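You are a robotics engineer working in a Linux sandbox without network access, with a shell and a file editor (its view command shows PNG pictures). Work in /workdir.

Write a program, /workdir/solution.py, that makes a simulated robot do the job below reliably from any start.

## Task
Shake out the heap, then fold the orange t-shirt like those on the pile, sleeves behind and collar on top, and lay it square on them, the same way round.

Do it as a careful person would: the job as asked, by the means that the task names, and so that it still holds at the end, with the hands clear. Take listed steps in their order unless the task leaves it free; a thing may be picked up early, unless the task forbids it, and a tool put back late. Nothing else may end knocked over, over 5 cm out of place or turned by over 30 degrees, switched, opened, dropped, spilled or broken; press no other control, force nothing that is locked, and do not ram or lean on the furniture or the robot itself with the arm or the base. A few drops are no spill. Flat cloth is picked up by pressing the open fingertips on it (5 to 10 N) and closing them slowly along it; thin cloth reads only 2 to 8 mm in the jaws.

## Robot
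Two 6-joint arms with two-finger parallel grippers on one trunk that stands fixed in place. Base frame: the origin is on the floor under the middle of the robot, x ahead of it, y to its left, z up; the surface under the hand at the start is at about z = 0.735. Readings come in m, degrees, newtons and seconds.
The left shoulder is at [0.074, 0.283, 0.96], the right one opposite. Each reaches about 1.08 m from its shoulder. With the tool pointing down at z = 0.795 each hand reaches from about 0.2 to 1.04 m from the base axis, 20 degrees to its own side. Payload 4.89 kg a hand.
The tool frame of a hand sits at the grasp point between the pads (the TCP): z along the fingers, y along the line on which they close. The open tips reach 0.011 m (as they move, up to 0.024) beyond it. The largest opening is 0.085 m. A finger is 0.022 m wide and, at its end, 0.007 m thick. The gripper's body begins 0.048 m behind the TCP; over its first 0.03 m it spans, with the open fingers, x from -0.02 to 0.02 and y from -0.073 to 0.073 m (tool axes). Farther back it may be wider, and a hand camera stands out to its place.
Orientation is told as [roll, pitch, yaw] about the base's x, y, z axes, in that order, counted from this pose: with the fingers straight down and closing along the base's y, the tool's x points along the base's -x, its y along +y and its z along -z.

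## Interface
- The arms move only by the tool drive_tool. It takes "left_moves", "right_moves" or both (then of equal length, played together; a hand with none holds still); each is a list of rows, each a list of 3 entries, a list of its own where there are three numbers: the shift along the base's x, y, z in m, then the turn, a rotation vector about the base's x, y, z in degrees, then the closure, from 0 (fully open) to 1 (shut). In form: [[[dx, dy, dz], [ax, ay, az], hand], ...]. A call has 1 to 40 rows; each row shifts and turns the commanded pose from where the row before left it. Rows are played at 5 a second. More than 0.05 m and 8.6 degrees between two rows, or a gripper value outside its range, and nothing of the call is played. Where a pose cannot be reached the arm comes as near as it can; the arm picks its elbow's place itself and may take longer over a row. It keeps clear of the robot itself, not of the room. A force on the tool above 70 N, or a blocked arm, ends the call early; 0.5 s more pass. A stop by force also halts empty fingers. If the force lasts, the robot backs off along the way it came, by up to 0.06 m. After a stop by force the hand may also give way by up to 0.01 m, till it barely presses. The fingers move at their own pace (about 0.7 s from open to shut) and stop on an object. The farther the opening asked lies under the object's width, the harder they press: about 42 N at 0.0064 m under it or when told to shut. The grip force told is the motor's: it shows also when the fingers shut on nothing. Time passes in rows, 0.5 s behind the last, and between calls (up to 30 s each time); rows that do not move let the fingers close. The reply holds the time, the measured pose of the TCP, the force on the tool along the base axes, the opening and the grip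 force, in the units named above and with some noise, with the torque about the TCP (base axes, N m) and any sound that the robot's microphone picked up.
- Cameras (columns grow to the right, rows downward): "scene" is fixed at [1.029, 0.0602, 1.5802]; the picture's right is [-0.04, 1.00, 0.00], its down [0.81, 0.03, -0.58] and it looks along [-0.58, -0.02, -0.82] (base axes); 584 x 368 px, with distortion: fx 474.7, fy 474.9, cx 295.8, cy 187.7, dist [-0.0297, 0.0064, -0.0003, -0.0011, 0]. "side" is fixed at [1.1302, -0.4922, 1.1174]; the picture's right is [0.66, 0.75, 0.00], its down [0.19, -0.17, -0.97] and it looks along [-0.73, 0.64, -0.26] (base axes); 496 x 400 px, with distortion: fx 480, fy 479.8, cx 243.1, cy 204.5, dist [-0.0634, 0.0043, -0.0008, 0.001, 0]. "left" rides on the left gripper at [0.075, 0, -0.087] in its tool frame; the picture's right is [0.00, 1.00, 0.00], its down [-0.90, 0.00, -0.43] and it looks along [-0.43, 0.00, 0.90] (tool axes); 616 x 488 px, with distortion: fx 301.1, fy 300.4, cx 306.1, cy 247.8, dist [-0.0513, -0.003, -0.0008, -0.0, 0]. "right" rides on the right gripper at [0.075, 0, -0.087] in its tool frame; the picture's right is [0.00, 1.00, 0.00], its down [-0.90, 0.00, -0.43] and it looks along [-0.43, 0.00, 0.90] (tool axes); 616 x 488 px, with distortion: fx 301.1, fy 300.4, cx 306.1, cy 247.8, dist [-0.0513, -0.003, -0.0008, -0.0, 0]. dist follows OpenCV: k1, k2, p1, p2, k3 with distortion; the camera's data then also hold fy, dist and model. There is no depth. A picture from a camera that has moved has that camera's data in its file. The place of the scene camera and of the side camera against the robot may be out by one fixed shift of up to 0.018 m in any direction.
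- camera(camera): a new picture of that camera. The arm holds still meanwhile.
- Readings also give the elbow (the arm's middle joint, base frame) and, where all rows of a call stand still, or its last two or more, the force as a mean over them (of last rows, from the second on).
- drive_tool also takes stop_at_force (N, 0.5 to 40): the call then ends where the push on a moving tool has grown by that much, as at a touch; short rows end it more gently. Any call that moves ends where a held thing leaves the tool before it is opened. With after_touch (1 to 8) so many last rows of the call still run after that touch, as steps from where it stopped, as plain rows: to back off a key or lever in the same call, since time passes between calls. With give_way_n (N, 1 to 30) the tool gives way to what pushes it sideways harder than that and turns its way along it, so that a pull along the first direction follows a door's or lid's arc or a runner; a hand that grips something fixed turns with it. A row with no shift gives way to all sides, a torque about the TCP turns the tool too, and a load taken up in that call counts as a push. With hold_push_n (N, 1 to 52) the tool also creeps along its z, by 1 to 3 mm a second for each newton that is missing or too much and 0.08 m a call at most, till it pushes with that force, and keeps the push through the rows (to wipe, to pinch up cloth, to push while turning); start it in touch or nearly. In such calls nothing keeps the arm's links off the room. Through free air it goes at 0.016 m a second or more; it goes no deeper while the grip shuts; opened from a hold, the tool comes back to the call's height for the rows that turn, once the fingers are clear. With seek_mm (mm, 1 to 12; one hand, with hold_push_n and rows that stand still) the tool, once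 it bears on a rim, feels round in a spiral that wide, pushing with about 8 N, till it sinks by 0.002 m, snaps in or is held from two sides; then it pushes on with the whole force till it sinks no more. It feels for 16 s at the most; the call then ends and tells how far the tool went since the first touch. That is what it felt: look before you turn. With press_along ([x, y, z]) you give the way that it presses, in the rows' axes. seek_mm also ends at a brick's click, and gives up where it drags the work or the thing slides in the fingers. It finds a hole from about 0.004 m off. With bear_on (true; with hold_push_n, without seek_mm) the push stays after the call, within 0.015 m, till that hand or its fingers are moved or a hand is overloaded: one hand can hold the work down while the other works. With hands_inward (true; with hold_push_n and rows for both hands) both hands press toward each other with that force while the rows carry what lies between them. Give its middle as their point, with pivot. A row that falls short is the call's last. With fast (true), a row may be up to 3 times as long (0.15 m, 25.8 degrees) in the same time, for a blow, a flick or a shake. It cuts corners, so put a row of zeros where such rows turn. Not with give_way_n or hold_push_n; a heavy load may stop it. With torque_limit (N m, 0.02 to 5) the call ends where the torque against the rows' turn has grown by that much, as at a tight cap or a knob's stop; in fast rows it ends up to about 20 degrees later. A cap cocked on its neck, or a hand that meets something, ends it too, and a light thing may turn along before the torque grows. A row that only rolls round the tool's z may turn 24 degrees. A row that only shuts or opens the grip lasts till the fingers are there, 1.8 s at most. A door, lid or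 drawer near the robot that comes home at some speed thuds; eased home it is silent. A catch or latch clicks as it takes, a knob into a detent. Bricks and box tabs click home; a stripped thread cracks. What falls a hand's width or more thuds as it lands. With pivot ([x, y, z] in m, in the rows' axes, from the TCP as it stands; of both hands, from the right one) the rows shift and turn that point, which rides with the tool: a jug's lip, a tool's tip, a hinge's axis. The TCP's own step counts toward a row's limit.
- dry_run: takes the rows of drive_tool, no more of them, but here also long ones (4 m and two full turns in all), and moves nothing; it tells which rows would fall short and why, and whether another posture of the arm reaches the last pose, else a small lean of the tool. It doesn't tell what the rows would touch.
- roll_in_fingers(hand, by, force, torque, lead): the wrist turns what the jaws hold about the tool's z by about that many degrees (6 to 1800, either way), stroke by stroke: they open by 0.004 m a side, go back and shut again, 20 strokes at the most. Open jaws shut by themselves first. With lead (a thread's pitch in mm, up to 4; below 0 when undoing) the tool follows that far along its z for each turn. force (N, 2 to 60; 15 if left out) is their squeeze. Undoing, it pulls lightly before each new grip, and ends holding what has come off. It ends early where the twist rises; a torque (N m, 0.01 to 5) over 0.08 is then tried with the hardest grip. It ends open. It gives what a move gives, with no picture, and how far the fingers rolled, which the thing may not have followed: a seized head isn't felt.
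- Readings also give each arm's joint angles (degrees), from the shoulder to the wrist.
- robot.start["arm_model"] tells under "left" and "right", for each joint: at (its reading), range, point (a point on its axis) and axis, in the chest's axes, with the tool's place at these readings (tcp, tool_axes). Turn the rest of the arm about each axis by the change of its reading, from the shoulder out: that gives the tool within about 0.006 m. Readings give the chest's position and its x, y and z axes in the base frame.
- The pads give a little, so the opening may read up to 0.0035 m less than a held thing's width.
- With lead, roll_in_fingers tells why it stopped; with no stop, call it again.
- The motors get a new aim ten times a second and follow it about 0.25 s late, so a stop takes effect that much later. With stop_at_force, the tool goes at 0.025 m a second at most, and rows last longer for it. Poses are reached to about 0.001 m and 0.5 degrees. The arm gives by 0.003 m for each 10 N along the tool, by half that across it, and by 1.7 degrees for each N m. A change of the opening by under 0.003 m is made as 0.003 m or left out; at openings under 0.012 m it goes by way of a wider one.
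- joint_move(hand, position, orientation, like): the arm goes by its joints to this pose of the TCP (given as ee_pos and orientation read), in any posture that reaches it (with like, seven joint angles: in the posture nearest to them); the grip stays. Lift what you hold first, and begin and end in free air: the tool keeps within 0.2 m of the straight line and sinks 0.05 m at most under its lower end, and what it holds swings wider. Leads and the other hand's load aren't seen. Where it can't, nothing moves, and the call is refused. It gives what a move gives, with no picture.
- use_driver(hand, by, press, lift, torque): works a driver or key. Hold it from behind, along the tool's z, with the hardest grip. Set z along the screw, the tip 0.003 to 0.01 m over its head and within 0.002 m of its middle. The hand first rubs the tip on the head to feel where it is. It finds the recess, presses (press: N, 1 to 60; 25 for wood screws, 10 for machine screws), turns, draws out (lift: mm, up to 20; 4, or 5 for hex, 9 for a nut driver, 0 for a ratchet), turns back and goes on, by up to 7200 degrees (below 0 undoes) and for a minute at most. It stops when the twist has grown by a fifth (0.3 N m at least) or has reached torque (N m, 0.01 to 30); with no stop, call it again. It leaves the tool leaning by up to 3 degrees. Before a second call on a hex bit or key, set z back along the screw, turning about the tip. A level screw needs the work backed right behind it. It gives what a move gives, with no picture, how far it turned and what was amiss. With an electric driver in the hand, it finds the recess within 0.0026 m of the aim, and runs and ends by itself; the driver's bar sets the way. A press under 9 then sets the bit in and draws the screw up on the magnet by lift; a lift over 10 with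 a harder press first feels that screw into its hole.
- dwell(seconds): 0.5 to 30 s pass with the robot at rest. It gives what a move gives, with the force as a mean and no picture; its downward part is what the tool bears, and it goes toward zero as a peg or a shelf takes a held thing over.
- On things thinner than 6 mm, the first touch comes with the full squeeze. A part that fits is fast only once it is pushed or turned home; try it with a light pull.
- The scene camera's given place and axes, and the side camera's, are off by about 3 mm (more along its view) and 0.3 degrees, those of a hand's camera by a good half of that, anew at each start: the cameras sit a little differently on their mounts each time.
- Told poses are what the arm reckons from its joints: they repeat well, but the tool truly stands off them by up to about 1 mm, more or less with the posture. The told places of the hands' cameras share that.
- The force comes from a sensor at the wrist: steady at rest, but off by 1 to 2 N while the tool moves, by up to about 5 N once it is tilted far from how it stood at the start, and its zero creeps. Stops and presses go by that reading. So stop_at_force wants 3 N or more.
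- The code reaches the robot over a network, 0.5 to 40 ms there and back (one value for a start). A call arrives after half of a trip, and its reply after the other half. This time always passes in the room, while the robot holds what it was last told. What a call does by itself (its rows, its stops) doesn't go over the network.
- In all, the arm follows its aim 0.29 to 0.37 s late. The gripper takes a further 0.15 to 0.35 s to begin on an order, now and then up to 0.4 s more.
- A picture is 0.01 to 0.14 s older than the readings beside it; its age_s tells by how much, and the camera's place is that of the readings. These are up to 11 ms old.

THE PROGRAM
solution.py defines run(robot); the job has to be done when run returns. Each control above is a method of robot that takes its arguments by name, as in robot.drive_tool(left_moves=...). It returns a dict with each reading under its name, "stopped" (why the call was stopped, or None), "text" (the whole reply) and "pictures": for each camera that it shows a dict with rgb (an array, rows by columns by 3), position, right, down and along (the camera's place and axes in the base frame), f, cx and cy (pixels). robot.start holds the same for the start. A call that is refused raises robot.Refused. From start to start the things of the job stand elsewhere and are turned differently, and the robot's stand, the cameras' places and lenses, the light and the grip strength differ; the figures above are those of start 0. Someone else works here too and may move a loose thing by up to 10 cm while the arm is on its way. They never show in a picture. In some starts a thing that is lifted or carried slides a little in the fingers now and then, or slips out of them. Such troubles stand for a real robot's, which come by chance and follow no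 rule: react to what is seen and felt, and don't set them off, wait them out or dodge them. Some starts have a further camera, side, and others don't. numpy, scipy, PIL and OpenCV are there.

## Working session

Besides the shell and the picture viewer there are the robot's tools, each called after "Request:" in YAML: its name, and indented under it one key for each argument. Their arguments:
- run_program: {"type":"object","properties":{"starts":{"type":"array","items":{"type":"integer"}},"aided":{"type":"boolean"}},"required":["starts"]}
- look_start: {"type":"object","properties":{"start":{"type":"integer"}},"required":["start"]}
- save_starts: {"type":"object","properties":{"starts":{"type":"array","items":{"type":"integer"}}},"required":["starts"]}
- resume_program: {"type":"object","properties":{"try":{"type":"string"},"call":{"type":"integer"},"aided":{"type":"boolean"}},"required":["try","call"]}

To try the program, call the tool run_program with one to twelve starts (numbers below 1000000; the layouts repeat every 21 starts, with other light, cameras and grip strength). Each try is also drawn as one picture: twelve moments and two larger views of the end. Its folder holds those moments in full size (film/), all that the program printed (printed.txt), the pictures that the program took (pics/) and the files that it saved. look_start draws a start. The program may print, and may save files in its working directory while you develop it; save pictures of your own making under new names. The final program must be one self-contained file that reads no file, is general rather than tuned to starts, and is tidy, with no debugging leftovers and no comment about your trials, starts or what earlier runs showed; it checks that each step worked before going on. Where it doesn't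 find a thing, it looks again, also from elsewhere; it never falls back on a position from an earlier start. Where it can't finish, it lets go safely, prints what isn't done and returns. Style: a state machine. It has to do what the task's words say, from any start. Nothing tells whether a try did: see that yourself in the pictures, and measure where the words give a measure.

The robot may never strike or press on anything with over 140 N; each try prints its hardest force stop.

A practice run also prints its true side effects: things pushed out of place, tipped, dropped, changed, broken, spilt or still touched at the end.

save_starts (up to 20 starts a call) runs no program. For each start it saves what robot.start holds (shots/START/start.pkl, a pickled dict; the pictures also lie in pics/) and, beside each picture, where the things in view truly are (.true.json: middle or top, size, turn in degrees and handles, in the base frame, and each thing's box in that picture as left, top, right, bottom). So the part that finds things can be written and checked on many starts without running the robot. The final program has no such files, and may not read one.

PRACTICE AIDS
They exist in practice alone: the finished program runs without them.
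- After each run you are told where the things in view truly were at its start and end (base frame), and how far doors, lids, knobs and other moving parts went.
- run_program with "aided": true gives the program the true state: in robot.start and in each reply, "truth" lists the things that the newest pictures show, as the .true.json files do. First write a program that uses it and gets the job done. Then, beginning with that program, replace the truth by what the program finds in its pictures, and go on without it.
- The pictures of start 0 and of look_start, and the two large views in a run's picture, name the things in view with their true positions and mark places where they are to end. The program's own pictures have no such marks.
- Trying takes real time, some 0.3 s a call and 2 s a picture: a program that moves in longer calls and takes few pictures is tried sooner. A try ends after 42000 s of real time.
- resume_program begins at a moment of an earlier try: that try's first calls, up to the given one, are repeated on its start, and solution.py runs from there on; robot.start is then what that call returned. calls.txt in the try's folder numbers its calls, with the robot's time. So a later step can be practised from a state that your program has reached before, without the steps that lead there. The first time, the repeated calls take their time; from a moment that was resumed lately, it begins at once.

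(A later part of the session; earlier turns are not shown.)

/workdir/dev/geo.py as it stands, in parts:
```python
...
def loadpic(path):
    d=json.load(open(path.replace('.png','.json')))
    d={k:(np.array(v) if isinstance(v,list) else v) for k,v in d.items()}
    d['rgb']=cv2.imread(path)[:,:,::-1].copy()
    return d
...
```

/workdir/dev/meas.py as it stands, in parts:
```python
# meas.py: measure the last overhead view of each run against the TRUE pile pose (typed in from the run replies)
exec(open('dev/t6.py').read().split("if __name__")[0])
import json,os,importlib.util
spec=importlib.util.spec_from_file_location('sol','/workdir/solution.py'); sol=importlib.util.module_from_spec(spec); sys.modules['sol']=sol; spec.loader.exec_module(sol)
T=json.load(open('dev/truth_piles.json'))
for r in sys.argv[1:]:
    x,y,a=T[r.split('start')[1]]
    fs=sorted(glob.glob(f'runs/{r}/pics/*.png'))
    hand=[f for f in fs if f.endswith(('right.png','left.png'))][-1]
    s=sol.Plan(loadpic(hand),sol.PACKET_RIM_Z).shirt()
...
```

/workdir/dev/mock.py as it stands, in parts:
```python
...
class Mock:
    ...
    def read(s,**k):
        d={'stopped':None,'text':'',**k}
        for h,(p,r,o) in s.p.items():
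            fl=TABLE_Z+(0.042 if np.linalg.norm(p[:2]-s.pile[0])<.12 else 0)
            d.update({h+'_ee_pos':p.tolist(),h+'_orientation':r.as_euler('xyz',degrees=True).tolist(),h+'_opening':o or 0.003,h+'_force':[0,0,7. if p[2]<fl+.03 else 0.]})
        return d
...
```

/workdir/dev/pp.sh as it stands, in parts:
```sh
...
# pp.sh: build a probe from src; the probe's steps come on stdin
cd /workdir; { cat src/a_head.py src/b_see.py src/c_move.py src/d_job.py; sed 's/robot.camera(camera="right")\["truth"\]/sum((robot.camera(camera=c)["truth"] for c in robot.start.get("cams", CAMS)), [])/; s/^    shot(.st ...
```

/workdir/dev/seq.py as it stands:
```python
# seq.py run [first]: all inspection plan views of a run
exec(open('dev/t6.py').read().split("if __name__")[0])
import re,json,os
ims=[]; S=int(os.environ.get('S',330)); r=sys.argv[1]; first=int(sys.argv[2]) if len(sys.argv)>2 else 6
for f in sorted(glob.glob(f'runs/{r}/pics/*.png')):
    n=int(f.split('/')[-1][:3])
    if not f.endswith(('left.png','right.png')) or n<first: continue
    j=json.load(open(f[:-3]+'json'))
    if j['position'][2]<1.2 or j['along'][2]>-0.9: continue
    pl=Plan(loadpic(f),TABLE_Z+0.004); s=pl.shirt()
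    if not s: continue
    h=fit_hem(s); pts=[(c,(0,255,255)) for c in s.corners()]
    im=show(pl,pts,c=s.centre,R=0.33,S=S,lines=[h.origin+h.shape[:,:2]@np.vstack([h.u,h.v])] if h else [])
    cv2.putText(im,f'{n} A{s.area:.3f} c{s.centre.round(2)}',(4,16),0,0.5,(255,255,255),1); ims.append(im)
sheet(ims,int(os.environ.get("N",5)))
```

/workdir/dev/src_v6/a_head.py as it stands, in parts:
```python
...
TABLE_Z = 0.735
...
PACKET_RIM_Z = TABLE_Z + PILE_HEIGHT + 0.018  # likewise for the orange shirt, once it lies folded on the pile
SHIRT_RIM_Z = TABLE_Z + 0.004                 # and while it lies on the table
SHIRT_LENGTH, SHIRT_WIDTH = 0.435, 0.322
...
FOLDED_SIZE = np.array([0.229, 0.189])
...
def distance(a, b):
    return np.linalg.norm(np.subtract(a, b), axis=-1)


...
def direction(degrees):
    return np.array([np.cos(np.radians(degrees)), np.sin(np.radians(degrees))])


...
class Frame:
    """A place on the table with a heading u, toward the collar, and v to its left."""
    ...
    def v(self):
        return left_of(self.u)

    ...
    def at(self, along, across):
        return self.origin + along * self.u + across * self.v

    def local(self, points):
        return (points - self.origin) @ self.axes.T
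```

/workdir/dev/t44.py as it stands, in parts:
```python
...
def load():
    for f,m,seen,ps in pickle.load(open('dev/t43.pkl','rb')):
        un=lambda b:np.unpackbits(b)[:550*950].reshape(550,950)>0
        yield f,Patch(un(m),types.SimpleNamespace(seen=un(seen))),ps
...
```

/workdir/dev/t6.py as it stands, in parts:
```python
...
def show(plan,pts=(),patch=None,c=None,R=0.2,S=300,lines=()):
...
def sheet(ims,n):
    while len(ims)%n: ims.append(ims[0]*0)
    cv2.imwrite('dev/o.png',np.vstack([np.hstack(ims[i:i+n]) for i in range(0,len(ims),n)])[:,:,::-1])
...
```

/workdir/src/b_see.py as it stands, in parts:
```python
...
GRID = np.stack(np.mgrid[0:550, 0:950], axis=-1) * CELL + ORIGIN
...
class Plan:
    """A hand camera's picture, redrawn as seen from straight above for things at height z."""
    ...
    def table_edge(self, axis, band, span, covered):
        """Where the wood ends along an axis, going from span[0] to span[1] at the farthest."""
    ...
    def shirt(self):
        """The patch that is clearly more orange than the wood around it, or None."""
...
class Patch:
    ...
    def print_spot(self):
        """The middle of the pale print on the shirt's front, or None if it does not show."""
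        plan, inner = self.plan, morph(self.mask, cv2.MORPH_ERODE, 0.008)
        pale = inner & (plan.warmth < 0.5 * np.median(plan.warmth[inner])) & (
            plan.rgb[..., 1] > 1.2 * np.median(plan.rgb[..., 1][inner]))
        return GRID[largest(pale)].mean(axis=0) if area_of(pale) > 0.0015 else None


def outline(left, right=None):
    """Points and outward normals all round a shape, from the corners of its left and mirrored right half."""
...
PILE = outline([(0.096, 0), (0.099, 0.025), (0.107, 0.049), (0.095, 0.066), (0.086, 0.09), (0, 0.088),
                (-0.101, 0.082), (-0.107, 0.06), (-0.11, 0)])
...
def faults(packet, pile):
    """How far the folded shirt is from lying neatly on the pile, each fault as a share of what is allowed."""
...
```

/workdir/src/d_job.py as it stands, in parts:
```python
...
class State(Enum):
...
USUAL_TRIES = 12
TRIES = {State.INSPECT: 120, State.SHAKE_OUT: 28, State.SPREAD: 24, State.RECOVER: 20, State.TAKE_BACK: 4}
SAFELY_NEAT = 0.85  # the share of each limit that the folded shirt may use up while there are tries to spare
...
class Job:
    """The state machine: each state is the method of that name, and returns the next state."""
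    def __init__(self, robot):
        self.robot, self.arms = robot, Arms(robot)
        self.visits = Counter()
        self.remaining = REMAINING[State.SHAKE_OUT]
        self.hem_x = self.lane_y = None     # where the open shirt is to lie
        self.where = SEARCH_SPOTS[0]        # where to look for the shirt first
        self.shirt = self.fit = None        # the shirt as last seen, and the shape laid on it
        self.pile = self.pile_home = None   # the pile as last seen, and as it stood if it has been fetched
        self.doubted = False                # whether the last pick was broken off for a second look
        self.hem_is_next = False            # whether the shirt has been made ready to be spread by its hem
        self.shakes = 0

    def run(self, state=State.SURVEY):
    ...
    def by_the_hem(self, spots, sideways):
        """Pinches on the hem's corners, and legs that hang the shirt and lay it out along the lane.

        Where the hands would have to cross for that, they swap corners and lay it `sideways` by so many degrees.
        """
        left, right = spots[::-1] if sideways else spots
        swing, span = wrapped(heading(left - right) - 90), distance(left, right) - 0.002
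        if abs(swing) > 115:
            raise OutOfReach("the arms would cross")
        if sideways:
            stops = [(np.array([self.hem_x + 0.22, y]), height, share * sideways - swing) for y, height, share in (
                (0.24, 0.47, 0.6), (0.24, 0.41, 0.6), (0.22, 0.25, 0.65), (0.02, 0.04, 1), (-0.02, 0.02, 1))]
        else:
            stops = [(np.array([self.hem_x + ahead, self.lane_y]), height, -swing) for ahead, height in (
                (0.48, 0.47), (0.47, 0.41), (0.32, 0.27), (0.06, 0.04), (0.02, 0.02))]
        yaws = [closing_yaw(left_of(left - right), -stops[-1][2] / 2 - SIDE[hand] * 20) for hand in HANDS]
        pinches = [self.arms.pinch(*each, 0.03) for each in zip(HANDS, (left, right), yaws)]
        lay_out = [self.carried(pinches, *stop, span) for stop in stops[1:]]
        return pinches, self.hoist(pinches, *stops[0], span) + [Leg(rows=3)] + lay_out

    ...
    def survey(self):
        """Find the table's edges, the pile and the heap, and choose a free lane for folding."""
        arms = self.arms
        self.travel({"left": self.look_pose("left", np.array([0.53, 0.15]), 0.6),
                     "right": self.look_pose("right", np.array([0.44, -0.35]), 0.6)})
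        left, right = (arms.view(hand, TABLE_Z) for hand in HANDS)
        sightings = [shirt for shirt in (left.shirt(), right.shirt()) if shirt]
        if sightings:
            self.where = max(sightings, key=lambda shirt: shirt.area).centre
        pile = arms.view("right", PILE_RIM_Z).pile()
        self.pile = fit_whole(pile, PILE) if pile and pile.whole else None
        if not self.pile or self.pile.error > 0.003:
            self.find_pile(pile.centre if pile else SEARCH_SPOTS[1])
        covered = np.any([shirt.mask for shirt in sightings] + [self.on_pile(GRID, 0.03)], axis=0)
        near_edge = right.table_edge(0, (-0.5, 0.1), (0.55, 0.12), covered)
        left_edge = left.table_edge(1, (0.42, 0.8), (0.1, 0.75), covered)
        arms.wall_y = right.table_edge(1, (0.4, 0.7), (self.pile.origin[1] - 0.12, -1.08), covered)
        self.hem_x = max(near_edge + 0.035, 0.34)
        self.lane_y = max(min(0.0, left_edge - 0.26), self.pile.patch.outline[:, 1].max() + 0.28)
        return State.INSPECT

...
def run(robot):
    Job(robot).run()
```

View /workdir/dev/o1.png

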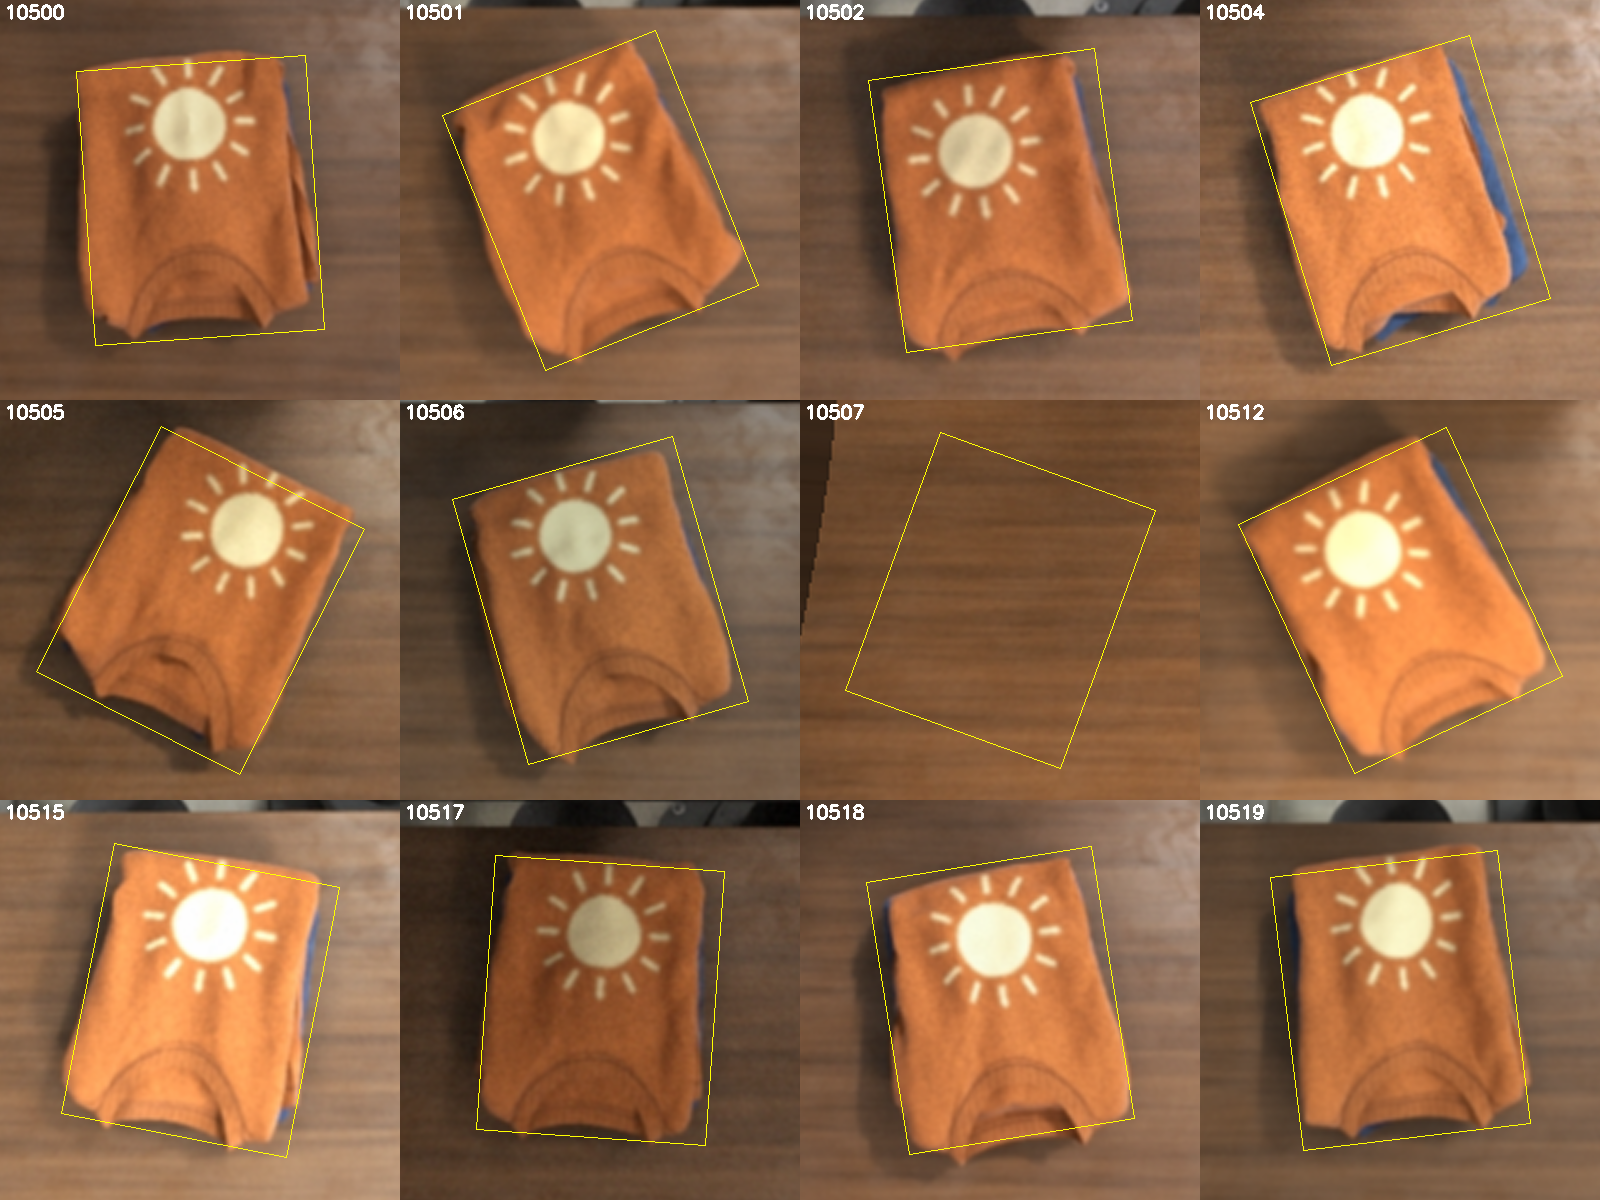

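View /workdir/dev/o.png

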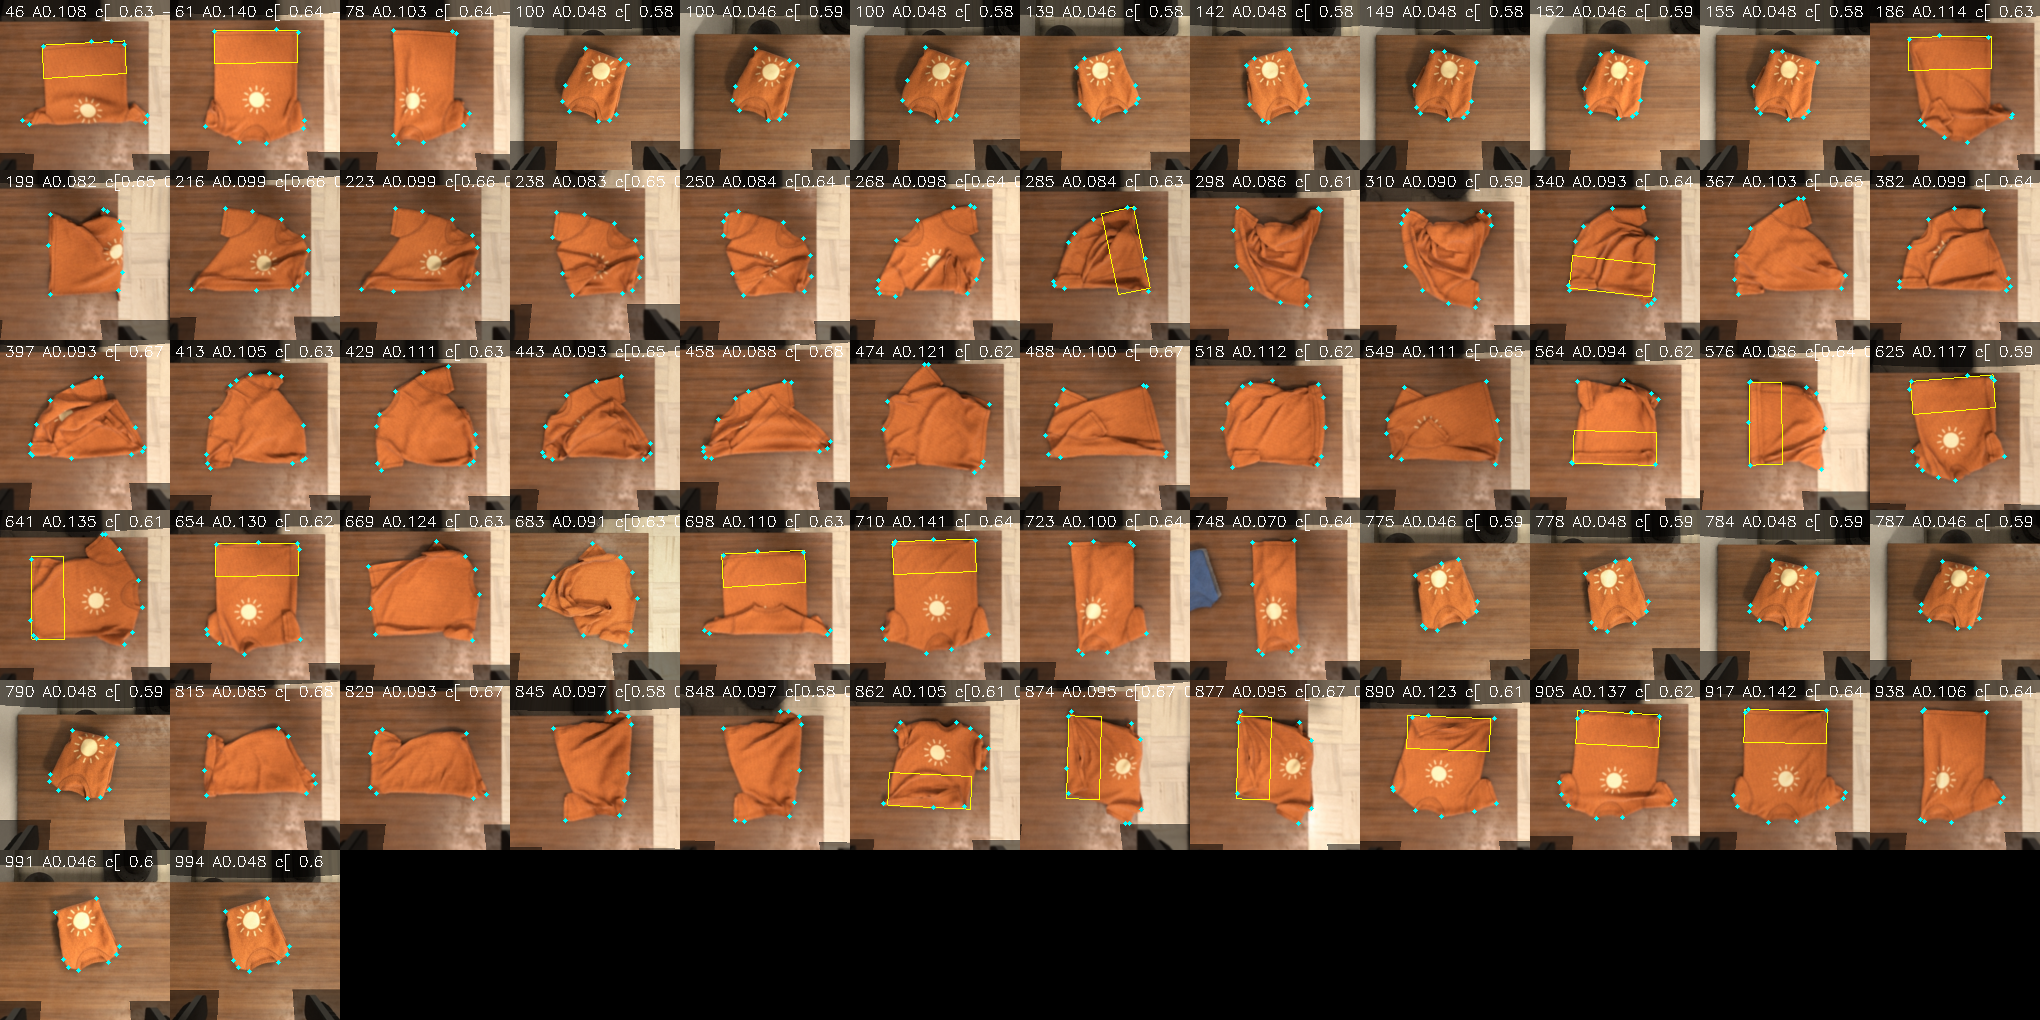

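```bash
cd /workdir && sed -i "s|fs=sorted(glob.glob(f'runs/{r}/pics/\*.png'))|fs=sorted(glob.glob(f'runs/{r}/pics/*.png'),key=lambda f:int(f.split('/')[-1].split('_')[0]))|" dev/meas.py && sed -i "s|for f in sorted(glob.glob(f'runs/{r}/pics/\*.png')):|for f in sorted(glob.glob(f'runs/{r}/pics/*.png'),key=lambda f:int(f.split('/')[-1].split('_')[0])):|; s|n=int(f.split('/')\[-1\]\[:3\])|n=int(f.split('/')[-1].split('_')[0])|" dev/seq.py && python3 dev/meas.py 046_start10507 && cat > dev/lays.py <<'EOF'
# lays.py run...: every CHECK picture of the runs (also rejected lays), with the strip that led to it
exec(open('dev/t6.py').read().split("if __name__")[0])
import json,os
T=json.load(open('dev/truth_piles.json')); ims=[]; S=int(os.environ.get('S',260))
for r in sys.argv[1:]:
    x,y,a=T[r.split('start')[1]]; F=Frame((x,y),direction(a+90)); h=np.array([0.11,0.0915]); strip=flat=None
    for f in sorted(glob.glob(f'runs/{r}/pics/*.png'),key=lambda f:int(f.split('/')[-1].split('_')[0])):
        if not f.endswith(('left.png','right.png')): continue
        j=json.load(open(f[:-3]+'json'))
        if j['position'][2]<1.2 or j['along'][2]>-0.9: continue
        if abs(j['position'][2]-1.235)<0.01:
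            pl=Plan(loadpic(f),PACKET_RIM_Z); s=pl.shirt()
            if s and distance(s.centre,F.origin)<0.05 and strip is not None:
                q=F.local(s.outline); v=np.array(list(faults(s,F).values())).round(2)
                print(r,f.split('/')[-1],np.round(np.ptp(q,axis=0)*1000),v)
                im=show(pl,c=F.origin,R=0.16,S=S,lines=[np.array([F.at(a*h[0],b*h[1]) for a,b in ((1,1),(1,-1),(-1,-1),(-1,1))])])
                cv2.putText(im,f"{r.split('start')[1]} {v[0]} {v[2]} {v[3]}",(4,16),0,0.5,(255,255,255),1); ims+=[flat,strip,im]; strip=None
            continue
        pl=Plan(loadpic(f),SHIRT_RIM_Z); s=pl.shirt()
        if not s or s.print_spot() is None: continue
        if s.area>0.125: flat=show(pl,c=s.centre,R=0.28,S=S)
        elif 0.058<s.area<0.08: strip=show(pl,c=s.centre,R=0.26,S=S)
sheet(ims,int(os.environ.get('N',6)))
EOF
S=220 N=9 python3 dev/lays.py 046_start10502 046_start10507 046_start10512 046_start10519 046_start10504 045_start8404 045_start8405
```

```text
046_start10507 size [229. 199.] d [ 9. 16.] edges(+out) fold/right [-2.  8.] collar/left [10.  9.] {'its size and': 0.72, 'the pile sho': 0.0, 'cloth sticki': 0.74, 'its squarene': 0.79, 'its front be': 0.1}
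046_start10502 110_right.png [214. 199.] [0.81 0.   1.   0.81 0.09]
046_start10502 360_right.png [234. 185.] [0.58 0.   0.82 0.8  0.62]
046_start10507 784_right.png [228. 208.] [1.04 0.   0.83 0.97 0.54]
046_start10512 114_right.png [225. 212.] [1.22 0.   1.5  1.01 0.09]
046_start10512 250_right.png [230. 181.] [0.49 0.   0.73 0.72 0.28]
046_start10519 109_right.png [226. 194.] [0.53 0.   1.22 0.77 0.11]
046_start10519 238_right.png [226. 183.] [0.35 0.   0.63 0.78 0.08]
046_start10504 107_right.png [217. 168.] [0.69 0.72 0.31 0.58 0.09]
045_start8404 104_right.png [234. 196.] [0.62 0.   1.34 0.83 0.53]
045_start8404 349_right.png [238. 200.] [0.78 0.   1.27 0.96 0.36]
045_start8404 505_right.png [230. 188.] [0.48 0.   0.83 0.58 0.39]
045_start8405 108_right.png [234. 206.] [1.04 0.   1.11 0.91 0.08]
045_start8405 321_right.png [228. 211.] [1.23 0.   0.82 0.88 0.12]
```

View /workdir/dev/o.png

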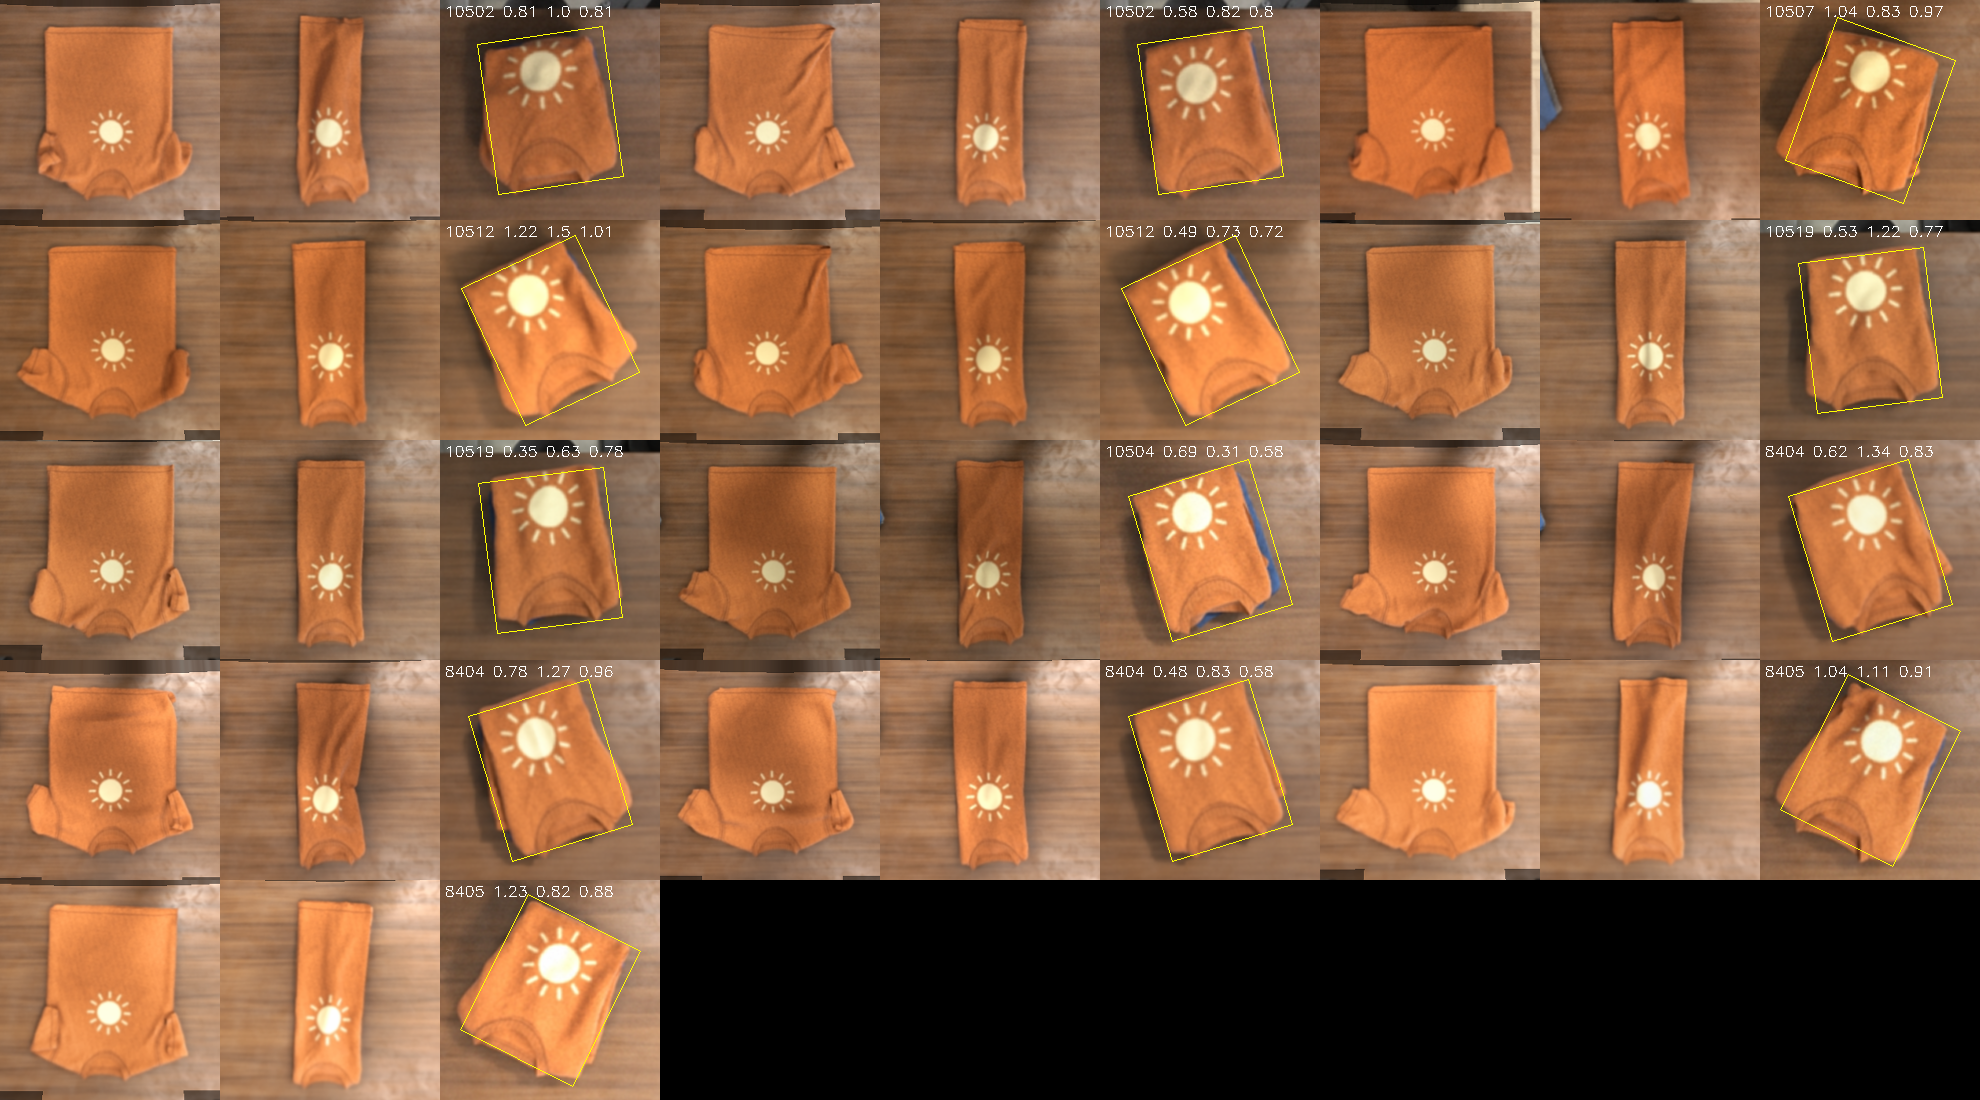

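```bash
cd /workdir && cat > dev/edges.py <<'EOF'
exec(open('dev/t6.py').read().split("if __name__")[0])
import json
T=json.load(open('dev/truth_piles.json')); done=set()
for r in sorted(glob.glob('runs/034*')+glob.glob('runs/045*'),key=lambda r:int(r.split('start')[1])%21):
    n=r.split('start')[1]
    if int(n)%21 in done: continue
    done.add(int(n)%21); x,y,a=T[n]; F=Frame((x,y),direction(a+90))
    fs=sorted(glob.glob(r+'/pics/*.png')); lf=[f for f in fs if 'left' in f and '000_' not in f][0]; rf=[f for f in fs if 'right' in f and '000_' not in f][0]
    L,R=Plan(loadpic(lf),TABLE_Z),Plan(loadpic(rf),TABLE_Z)
    cov=np.any([s.mask for s in (L.shirt(),R.shirt()) if s]+[np.all(np.abs(F.local(GRID))<FOLDED_SIZE/2+0.03,axis=-1)],axis=0)
    le=L.table_edge(1,(0.42,0.8),(0.1,0.75),cov); ne=R.table_edge(0,(-0.5,0.1),(0.55,0.12),cov)
    top=(F.origin+PILE[:,:2]@F.axes)[:,1].max()
    print(int(n)%21,'left edge %.3f'%le,'hem_x %.3f'%max(ne+0.035,0.34),'pile top y %.3f'%top,'lane %.3f'%max(min(0,le-0.26),top+0.28),'room %.3f'%(le-top))
EOF
python3 dev/edges.py; sed -n 1,80p dev/mock.py | cut -c1-180; grep -n "" runs/046_start10507/calls.txt | sed -n 150,185p | awk '{printf "%s ", $0} END{print ""}'; ls runs/046_start10507/pics | grep png | sort -n | sed -n 1,75p | tr '\n' ' '
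```

```text
0 left edge 0.474 hem_x 0.340 pile top y -0.269 lane 0.011 room 0.743
1 left edge 0.474 hem_x 0.340 pile top y -0.215 lane 0.065 room 0.689
2 left edge 0.480 hem_x 0.340 pile top y -0.313 lane 0.000 room 0.793
3 left edge 0.532 hem_x 0.340 pile top y -0.265 lane 0.015 room 0.797
4 left edge 0.428 hem_x 0.340 pile top y -0.254 lane 0.026 room 0.682
5 left edge 0.484 hem_x 0.340 pile top y -0.337 lane 0.000 room 0.821
6 left edge 0.478 hem_x 0.340 pile top y -0.236 lane 0.044 room 0.714
7 left edge 0.230 hem_x 0.421 pile top y -0.589 lane -0.030 room 0.819
8 left edge 0.576 hem_x 0.340 pile top y -0.119 lane 0.161 room 0.695
9 left edge 0.526 hem_x 0.340 pile top y -0.163 lane 0.117 room 0.689
10 left edge 0.432 hem_x 0.423 pile top y -0.341 lane 0.000 room 0.773
11 left edge 0.430 hem_x 0.340 pile top y -0.378 lane 0.000 room 0.808
12 left edge 0.332 hem_x 0.340 pile top y -0.405 lane 0.000 room 0.737
13 left edge 0.428 hem_x 0.340 pile top y -0.270 lane 0.010 room 0.698
14 left edge 0.476 hem_x 0.340 pile top y -0.310 lane 0.000 room 0.786
15 left edge 0.428 hem_x 0.371 pile top y -0.271 lane 0.009 room 0.699
16 left edge 0.530 hem_x 0.340 pile top y -0.246 lane 0.034 room 0.776
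17 left edge 0.528 hem_x 0.340 pile top y -0.272 lane 0.008 room 0.800
18 left edge 0.484 hem_x 0.340 pile top y -0.343 lane 0.000 room 0.827
19 left edge 0.480 hem_x 0.340 pile top y -0.333 lane 0.000 room 0.813
20 left edge 0.480 hem_x 0.340 pile top y -0.286 lane 0.000 room 0.766
import sys,json,glob,os,traceback
src=''.join(open(f'src/{n}.py').read() for n in ('a_head','b_see','c_move','d_job'))
V='-v' in sys.argv
def note(*a):
    if V: print('   ',*[round(float(x),4) if isinstance(x,(float,np.floating)) else x for x in a])
exec(compile(src,'solution.py','exec')); np.set_printoptions(precision=3,suppress=True)
PILE_Z=TABLE_Z+PILE_HEIGHT; PILE_TOP=PILE_RIM_Z
exec(open('dev/piles.py').read())
EDGES={0:(.28,-.71),1:(.23,-.71),2:(.19,-.714),3:(.29,-.66),4:(.24,-.756),5:(.19,-.714),6:(.19,-.706),7:(.385,-.958),8:(.29,-.61),9:(.285,-.66)}
def poly(shape,o,u): return o+shape[:,:2]@np.vstack([u,left_of(u)])
class Mock:
    class Refused(Exception): pass
    def __init__(s,k):
        _,x,y,a=PILES[k]; s.pile=[np.array([x,y]),direction(a)]; s.near,s.wall=EDGES.get(k,(max(.19,x-.24),y-.27))
        T=[]
        for f in glob.glob(f'shots/{k}/pics/*.true.json'):
            t=json.load(open(f)); T+= t if isinstance(t,list) else t['things']
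        o=[x for x in T if 'orange' in x['name']][0]; a,b=[np.array(c[:2]) for c in o['own_corners'][2:]]
        s.heap(a,b)
        s.p={'left':[np.array([.69,.35,1.03]),Rotation.identity(),OPEN],'right':[np.array([.55,-.28,1.08]),Rotation.identity(),OPEN]}
        s.start=s.read(); s.t=0; s.z=TABLE_Z; s.calls=0
    def heap(s,a,b):
        m=(a+b)/2; v=left_of(unit(b-a)); s.shirt=np.array([a,m+.085*v+.3*(a-m),m+.085*v+.3*(b-m),b,m-.085*v+.3*(b-m),m-.085*v+.3*(a-m)]); s.sun=None
    def read(s,**k):
        d={'stopped':None,'text':'',**k}
        for h,(p,r,o) in s.p.items():
            fl=TABLE_Z+(0.042 if np.linalg.norm(p[:2]-s.pile[0])<.12 else 0)
            d.update({h+'_ee_pos':p.tolist(),h+'_orientation':r.as_euler('xyz',degrees=True).tolist(),h+'_opening':o or 0.003,h+'_force':[0,0,7. if p[2]<fl+.03 else 0.]})
        return d
    def dry_run(s,**k):
        for m in k.values():
            assert len(m)<=40
            if sum(np.linalg.norm(r[0]) for r in m)>4 or sum(np.linalg.norm(r[1]) for r in m)>720: raise s.Refused('dry too long')
        return {'text':'ok'}
    def drive_tool(s,fast=False,stop_at_force=None,**k):
        n={len(m) for m in k.values()}; assert len(n)==1 and 1<=max(n)<=40; s.t+=max(n)*.2+.5; s.calls+=1
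        for i in range(max(n)):
            for h,m in k.items():
                d,a,c=m[i]; f=3 if fast else 1; assert np.linalg.norm(d)<=.05*f and np.linalg.norm(a)<=8.6*f and 0<=c<=1; json.dumps(m)
                p=s.p[h[:-6]]; p[0]=p[0]+d; p[1]=Rotation.from_rotvec(a,degrees=True)*p[1]; p[2]=(1-c)*OPEN
                assert p[0][2]>TABLE_Z+.015
            if stop_at_force and s.p['left'][0][1]-s.p['right'][0][1]>.49: return s.read(stopped='force')
        return s.read()
    def camera(s,camera):
        p,r,_=s.p[camera]; R=r.as_matrix()@np.diag([-1,1,-1]); c=dict(position=p+R@[.075,0,-.087],right=R@[0,1,0],down=R@unit([-.9,0,-.43]),along=R@unit([-.43,0,.9]),f=301.,cx=306.
        im=np.full((488,616,3),150,np.uint8)
        def fill(P,z,col):
            P=np.vstack([np.linspace(a,b,12) for a,b in zip(P,np.roll(P,-1,0))]) if len(P)<20 else P
            d=np.c_[P,np.full(len(P),z)]-c['position']; w=np.maximum(d@c['along'],.01)
            cv2.fillPoly(im,[np.round(16*np.c_[d@c['right']/w*301+306,d@c['down']/w*301+247]).astype(np.int32)],col,cv2.LINE_AA,4)
        fill(np.array([[s.near,s.wall],[s.near+.8,s.wall],[s.near+.8,s.wall+1.2],[s.near,s.wall+1.2]]),TABLE_Z,(135,100,75))
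        fill(poly(PILE,*s.pile),PILE_TOP,(70,100,160))
        if s.shirt is not None: fill(s.shirt,s.z+.004,(205,120,62))
        if s.sun is not None: fill(s.sun+.031*direction(np.arange(0,360,15)).T,s.z+.004,(230,220,170))
        return s.read(pictures={camera:{**c,'rgb':im}})
def test(k):
    m=Mock(k); job=Job(m); seq=[]
    def wrap(name,after):
        f=getattr(job,name)
        def g(*a):
            seq.append(name); r=f(*a); after(r,*a); return r
        setattr(job,name,g)
    def lie(shape,dy=0):
        o=np.array([job.hem_x+.44,job.lane_y+dy]); m.shirt=poly(shape,o,X); m.sun=o-.165*X
    def shaken(r):
        if r is State.INSPECT: x=max(job.hem_x,.38)+.05; m.shirt=np.array([(x,-.16),(x+.2,-.16),(x+.26,-.23),(x+.26,.23),(x+.2,.16),(x,.16)])+[0,job.lane_y]
    def pulled(r): t=job.arms.tip('right')[:2]; a=job.corners_to_shake_by()[1]; m.heap(a,t)
    def stacked(r):
        if r is State.FETCH_PILE: return
        m.z=PILE_Z+.014; m.shirt=poly(PILE*1.03,*m.pile); m.sun=m.pile[0]-.05*m.pile[1]
    def slid(r,goal):
        m.pile=[goal.origin,goal.u]
        if m.z>PILE_Z: stacked(None)
    wrap('shake_out',shaken); wrap('pull_nearer',pulled); wrap('spread',lambda r:lie(FLAT)); wrap('fold_right',lambda r:lie(HALF_FOLDED,-.04)); wrap('fold_left',lambda r:lie(STRIP,
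    job.run(); print(k,round(m.t),m.calls,' '.join(seq))
for k in [int(a) for a in sys.argv[1:] if a!='-v'] or range(20):
    try: test(k)
    except Exception: print(k,traceback.format_exc()[-700:])
150:150 241.5 s drive_tool 151:151 243.5 s drive_tool 152:152 247.8 s drive_tool 153:153 249.9 s drive_tool 154:154 249.9 s dry_run 155:155 253.8 s drive_tool 156:156 253.8 s camera 157:157 254.3 s dry_run 158:158 257.6 s drive_tool 159:159 257.6 s camera 160:160 257.6 s camera 161:161 259.2 s drive_tool 162:162 260.1 s drive_tool 163:163 261.7 s drive_tool 164:164 269.4 s drive_tool 165:165 271.5 s drive_tool 166:166 271.5 s dry_run 167:167 274.6 s drive_tool 168:168 274.6 s camera 169:169 275.1 s dry_run 170:170 278.2 s drive_tool 171:171 278.2 s camera 172:172 278.2 s camera 173:173 279.8 s drive_tool 174:174 280.7 s drive_tool 175:175 282.4 s drive_tool 176:176 285.9 s drive_tool 177:177 287.7 s drive_tool 178:178 289.7 s drive_tool 179:179 294.0 s drive_tool 180:180 295.9 s drive_tool 181:181 295.9 s dry_run 182:182 298.9 s drive_tool 183:183 298.9 s camera 184:184 299.3 s dry_run 185:185 299.3 s dry_run 
000_left.png 000_right.png 000_scene.png 000_side.png 003_left.png 004_right.png 005_right.png 009_right.png 012_right.png 018_right.png 027_right.png 031_left.png 032_right.png 046_left.png 050_left.png 051_right.png 061_left.png 066_left.png 067_right.png 078_left.png 081_left.png 082_right.png 094_left.png 097_right.png 105_right.png 109_left.png 112_right.png 116_left.png 117_right.png 124_left.png 125_right.png 139_right.png 142_right.png 149_right.png 152_right.png 155_right.png 167_left.png 170_left.png 171_right.png 186_left.png 189_left.png 190_right.png 199_left.png 203_left.png 204_right.png 216_left.png 223_left.png 230_right.png 238_left.png 241_left.png 242_right.png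 250_left.png 254_left.png 255_right.png 268_left.png 271_left.png 272_right.png 285_left.png 289_left.png 290_right.png 298_left.png 301_left.png 302_right.png 310_left.png 313_left.png 314_right.png 325_left.png 328_left.png 329_right.png 340_left.png 343_left.png 344_right.png 352_left.png 355_left.png 356_right.png 
```

```bash
cd /workdir && rm -rf dev/src_v7 && cp -r src dev/src_v7 && python3 - <<'EOF'
def sub(p,a,b):
    s=open(p).read(); assert s.count(a)==1,(p,a,s.count(a)); open(p,'w').write(s.replace(a,b))
p='src/d_job.py'
sub(p,'''            stops = [(np.array([self.hem_x + 0.22, y]), height, share * sideways - swing) for y, height, share in (
                (0.24, 0.47, 0.6), (0.24, 0.41, 0.6), (0.22, 0.25, 0.65), (0.02, 0.04, 1), (-0.02, 0.02, 1))]
''','''            stops = [(np.array([self.hem_x + 0.22, self.hem_y + aside]), height, share * sideways - swing)
                     for aside, height, share in (
                         (0.26, 0.47, 0.6), (0.26, 0.41, 0.6), (0.24, 0.25, 0.65), (0.04, 0.04, 1), (0, 0.02, 1))]
''')
sub(p,'''        self.hem_x = self.lane_y = None     # where the open shirt is to lie
''','''        self.hem_x = self.lane_y = None     # where the open shirt is to lie
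        self.hem_y = None                   # where its hem lies while it is being turned round
''')
sub(p,'''        self.hem_x = max(near_edge + 0.035, 0.34)
''','''        self.hem_x = max(near_edge + 0.035, 0.34)
        self.hem_y = min(-0.02, left_edge - SHIRT_LENGTH)
''')
sub(p,'State.INSPECT: 120, State.SHAKE_OUT: 28,','State.INSPECT: 140, State.SHAKE_OUT: 40,')
EOF
python3 - <<'EOF'
import glob
for r,want in (('046_start10507',(186,564,862)),('034_start6312',(157,))):
    cams=[l.split()[0] for l in open(f'/workdir/runs/{r}/calls.txt') if 'camera' in l]
    pics=sorted(int(f.split('/')[-1].split('_')[0]) for f in glob.glob(f'/workdir/runs/{r}/pics/*.png')); pics=[p for p in pics if p]
    print(r,len(cams),len(pics),{w:cams[pics.index(w)] for w in want})
EOF
cat > dev/p3.py <<'EOF'


def run(robot):
    job = Job(robot); arms = job.arms
    seven = CASE == 7
    job.hem_x, job.lane_y, left_edge, arms.wall_y = (0.421, -0.03, 0.23, -0.958) if seven else (0.34, 0.0, 0.332, -0.85)
    job.hem_y = min(-0.02, left_edge - SHIRT_LENGTH)
    job.pile = Frame((0.591, -0.693), direction(-14)) if seven else Frame((0.439, -0.522), direction(25))
    job.shakes, job.hem_is_next, job.where = 2, True, np.array([job.hem_x + 0.25, job.lane_y])
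    pick, inspect = job.pick, job.inspect
    def told_pick(plan, options):
        option = pick(plan, options); print('option', option); return option
    def told_inspect():
        state = inspect(); print(state.name, round(job.shirt.area, 3), job.shirt.outline.min(0).round(2), job.shirt.outline.max(0).round(2))
        return State.END if state is State.FOLD_RIGHT or job.visits[State.INSPECT] > 4 else state
    job.pick, job.inspect = told_pick, told_inspect
    job.run(State.INSPECT)
EOF
{ cat src/a_head.py src/b_see.py src/c_move.py src/d_job.py dev/p3.py; echo "CASE = 7"; } > solution.py; python3 -m py_compile solution.py
```

```text
046_start10507 208 208 {186: '156', 564: '512', 862: '801'}
034_start6312 55 55 {157: '130'}
```

Request:
resume_program:
  try: "046_start10507"
  call: 156

```text
start 10507: the program ran to its end; ended at 298 s after 28 calls; force stops 0; side effects: none; picture: runs/047_start10507/film.png
truly, at the start (base frame, m): orange t-shirt middle [0.791, -0.29, 0.767], its own corners (two of the hem, then the upper outer ends) [[0.798, -0.211, 0.736], [0.795, -0.284, 0.736], [0.686, -0.325, 0.736], [0.875, -0.248, 0.736]], the middle of its top edge [0.756, -0.37, 0.74], 21% lying open; folded blue t-shirt middle [0.591, -0.693, 0.766], turned -104.0 degrees; folded grey t-shirt middle [0.59, -0.701, 0.745], turned -105.0 degrees
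truly, at the end (base frame, m): orange t-shirt middle [0.644, -0.042, 0.739], its own corners (two of the hem, then the upper outer ends) [[0.429, 0.124, 0.752], [0.434, -0.176, 0.757], [0.724, -0.201, 0.736], [0.771, 0.185, 0.74]], the middle of its top edge [0.837, -0.058, 0.737], 95% lying open; folded blue t-shirt middle [0.59, -0.689, 0.766], turned -105.0 degrees
SPREAD 0.114 [ 0.44 -0.26] [0.85 0.15]
option -90
SPREAD 0.095 [ 0.48 -0.22] [0.85 0.13]
option 0
FOLD_RIGHT 0.143 [ 0.4  -0.25] [0.85 0.19]
Not done: folding the shirt and laying it on the pile.
```

```bash
cd /workdir && sed -i 's/^CASE = 7$/CASE = 12/' solution.py && tail -1 solution.py
```

```text
CASE = 12
```

Request:
resume_program:
  try: "034_start6312"
  call: 130

```text
start 6312: the program ran to its end; ended at 297 s after 52 calls; force stops 0; side effects: none; picture: runs/048_start6312/film.png
truly, at the start (base frame, m): orange t-shirt middle [0.611, -0.178, 0.767], its own corners (two of the hem, then the upper outer ends) [[0.595, -0.1, 0.736], [0.613, -0.171, 0.736], [0.52, -0.24, 0.736], [0.679, -0.113, 0.736]], the middle of its top edge [0.6, -0.264, 0.74], 21% lying open; folded blue t-shirt middle [0.439, -0.522, 0.766], turned -65.0 degrees; folded grey t-shirt middle [0.443, -0.529, 0.745], turned -66.0 degrees
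truly, at the end (base frame, m): orange t-shirt middle [0.556, -0.009, 0.739], its own corners (two of the hem, then the upper outer ends) [[0.341, 0.164, 0.742], [0.336, -0.14, 0.737], [0.636, -0.174, 0.736], [0.669, 0.182, 0.736]], the middle of its top edge [0.75, -0.025, 0.737], 95% lying open; folded blue t-shirt middle [0.439, -0.522, 0.766], turned -65.0 degrees; folded grey t-shirt middle [0.443, -0.529, 0.745], turned -66.0 degrees
SPREAD 0.109 [ 0.39 -0.21] [0.74 0.2 ]
option -90
SPREAD 0.096 [ 0.38 -0.12] [0.76 0.23]
option 0
SHAKE_OUT 0.13 [ 0.35 -0.2 ] [0.75 0.2 ]
option (0, 0)
SPREAD 0.141 [ 0.38 -0.24] [0.79 0.22]
option 0
FOLD_RIGHT 0.143 [ 0.33 -0.21] [0.77 0.21]
Not done: folding the shirt and laying it on the pile.
```

```bash
cd /workdir && cp dev/final_046.py solution.py; S=330 python3 dev/seq.py 047_start10507 && cp dev/o.png dev/o1.png; S=330 python3 dev/seq.py 048_start6312; python3 -c "
import cv2,numpy as np
cv2.imwrite('dev/o.png',np.vstack([cv2.imread('dev/o1.png'),cv2.imread('dev/o.png')]))"
```

```text
(no output)
```

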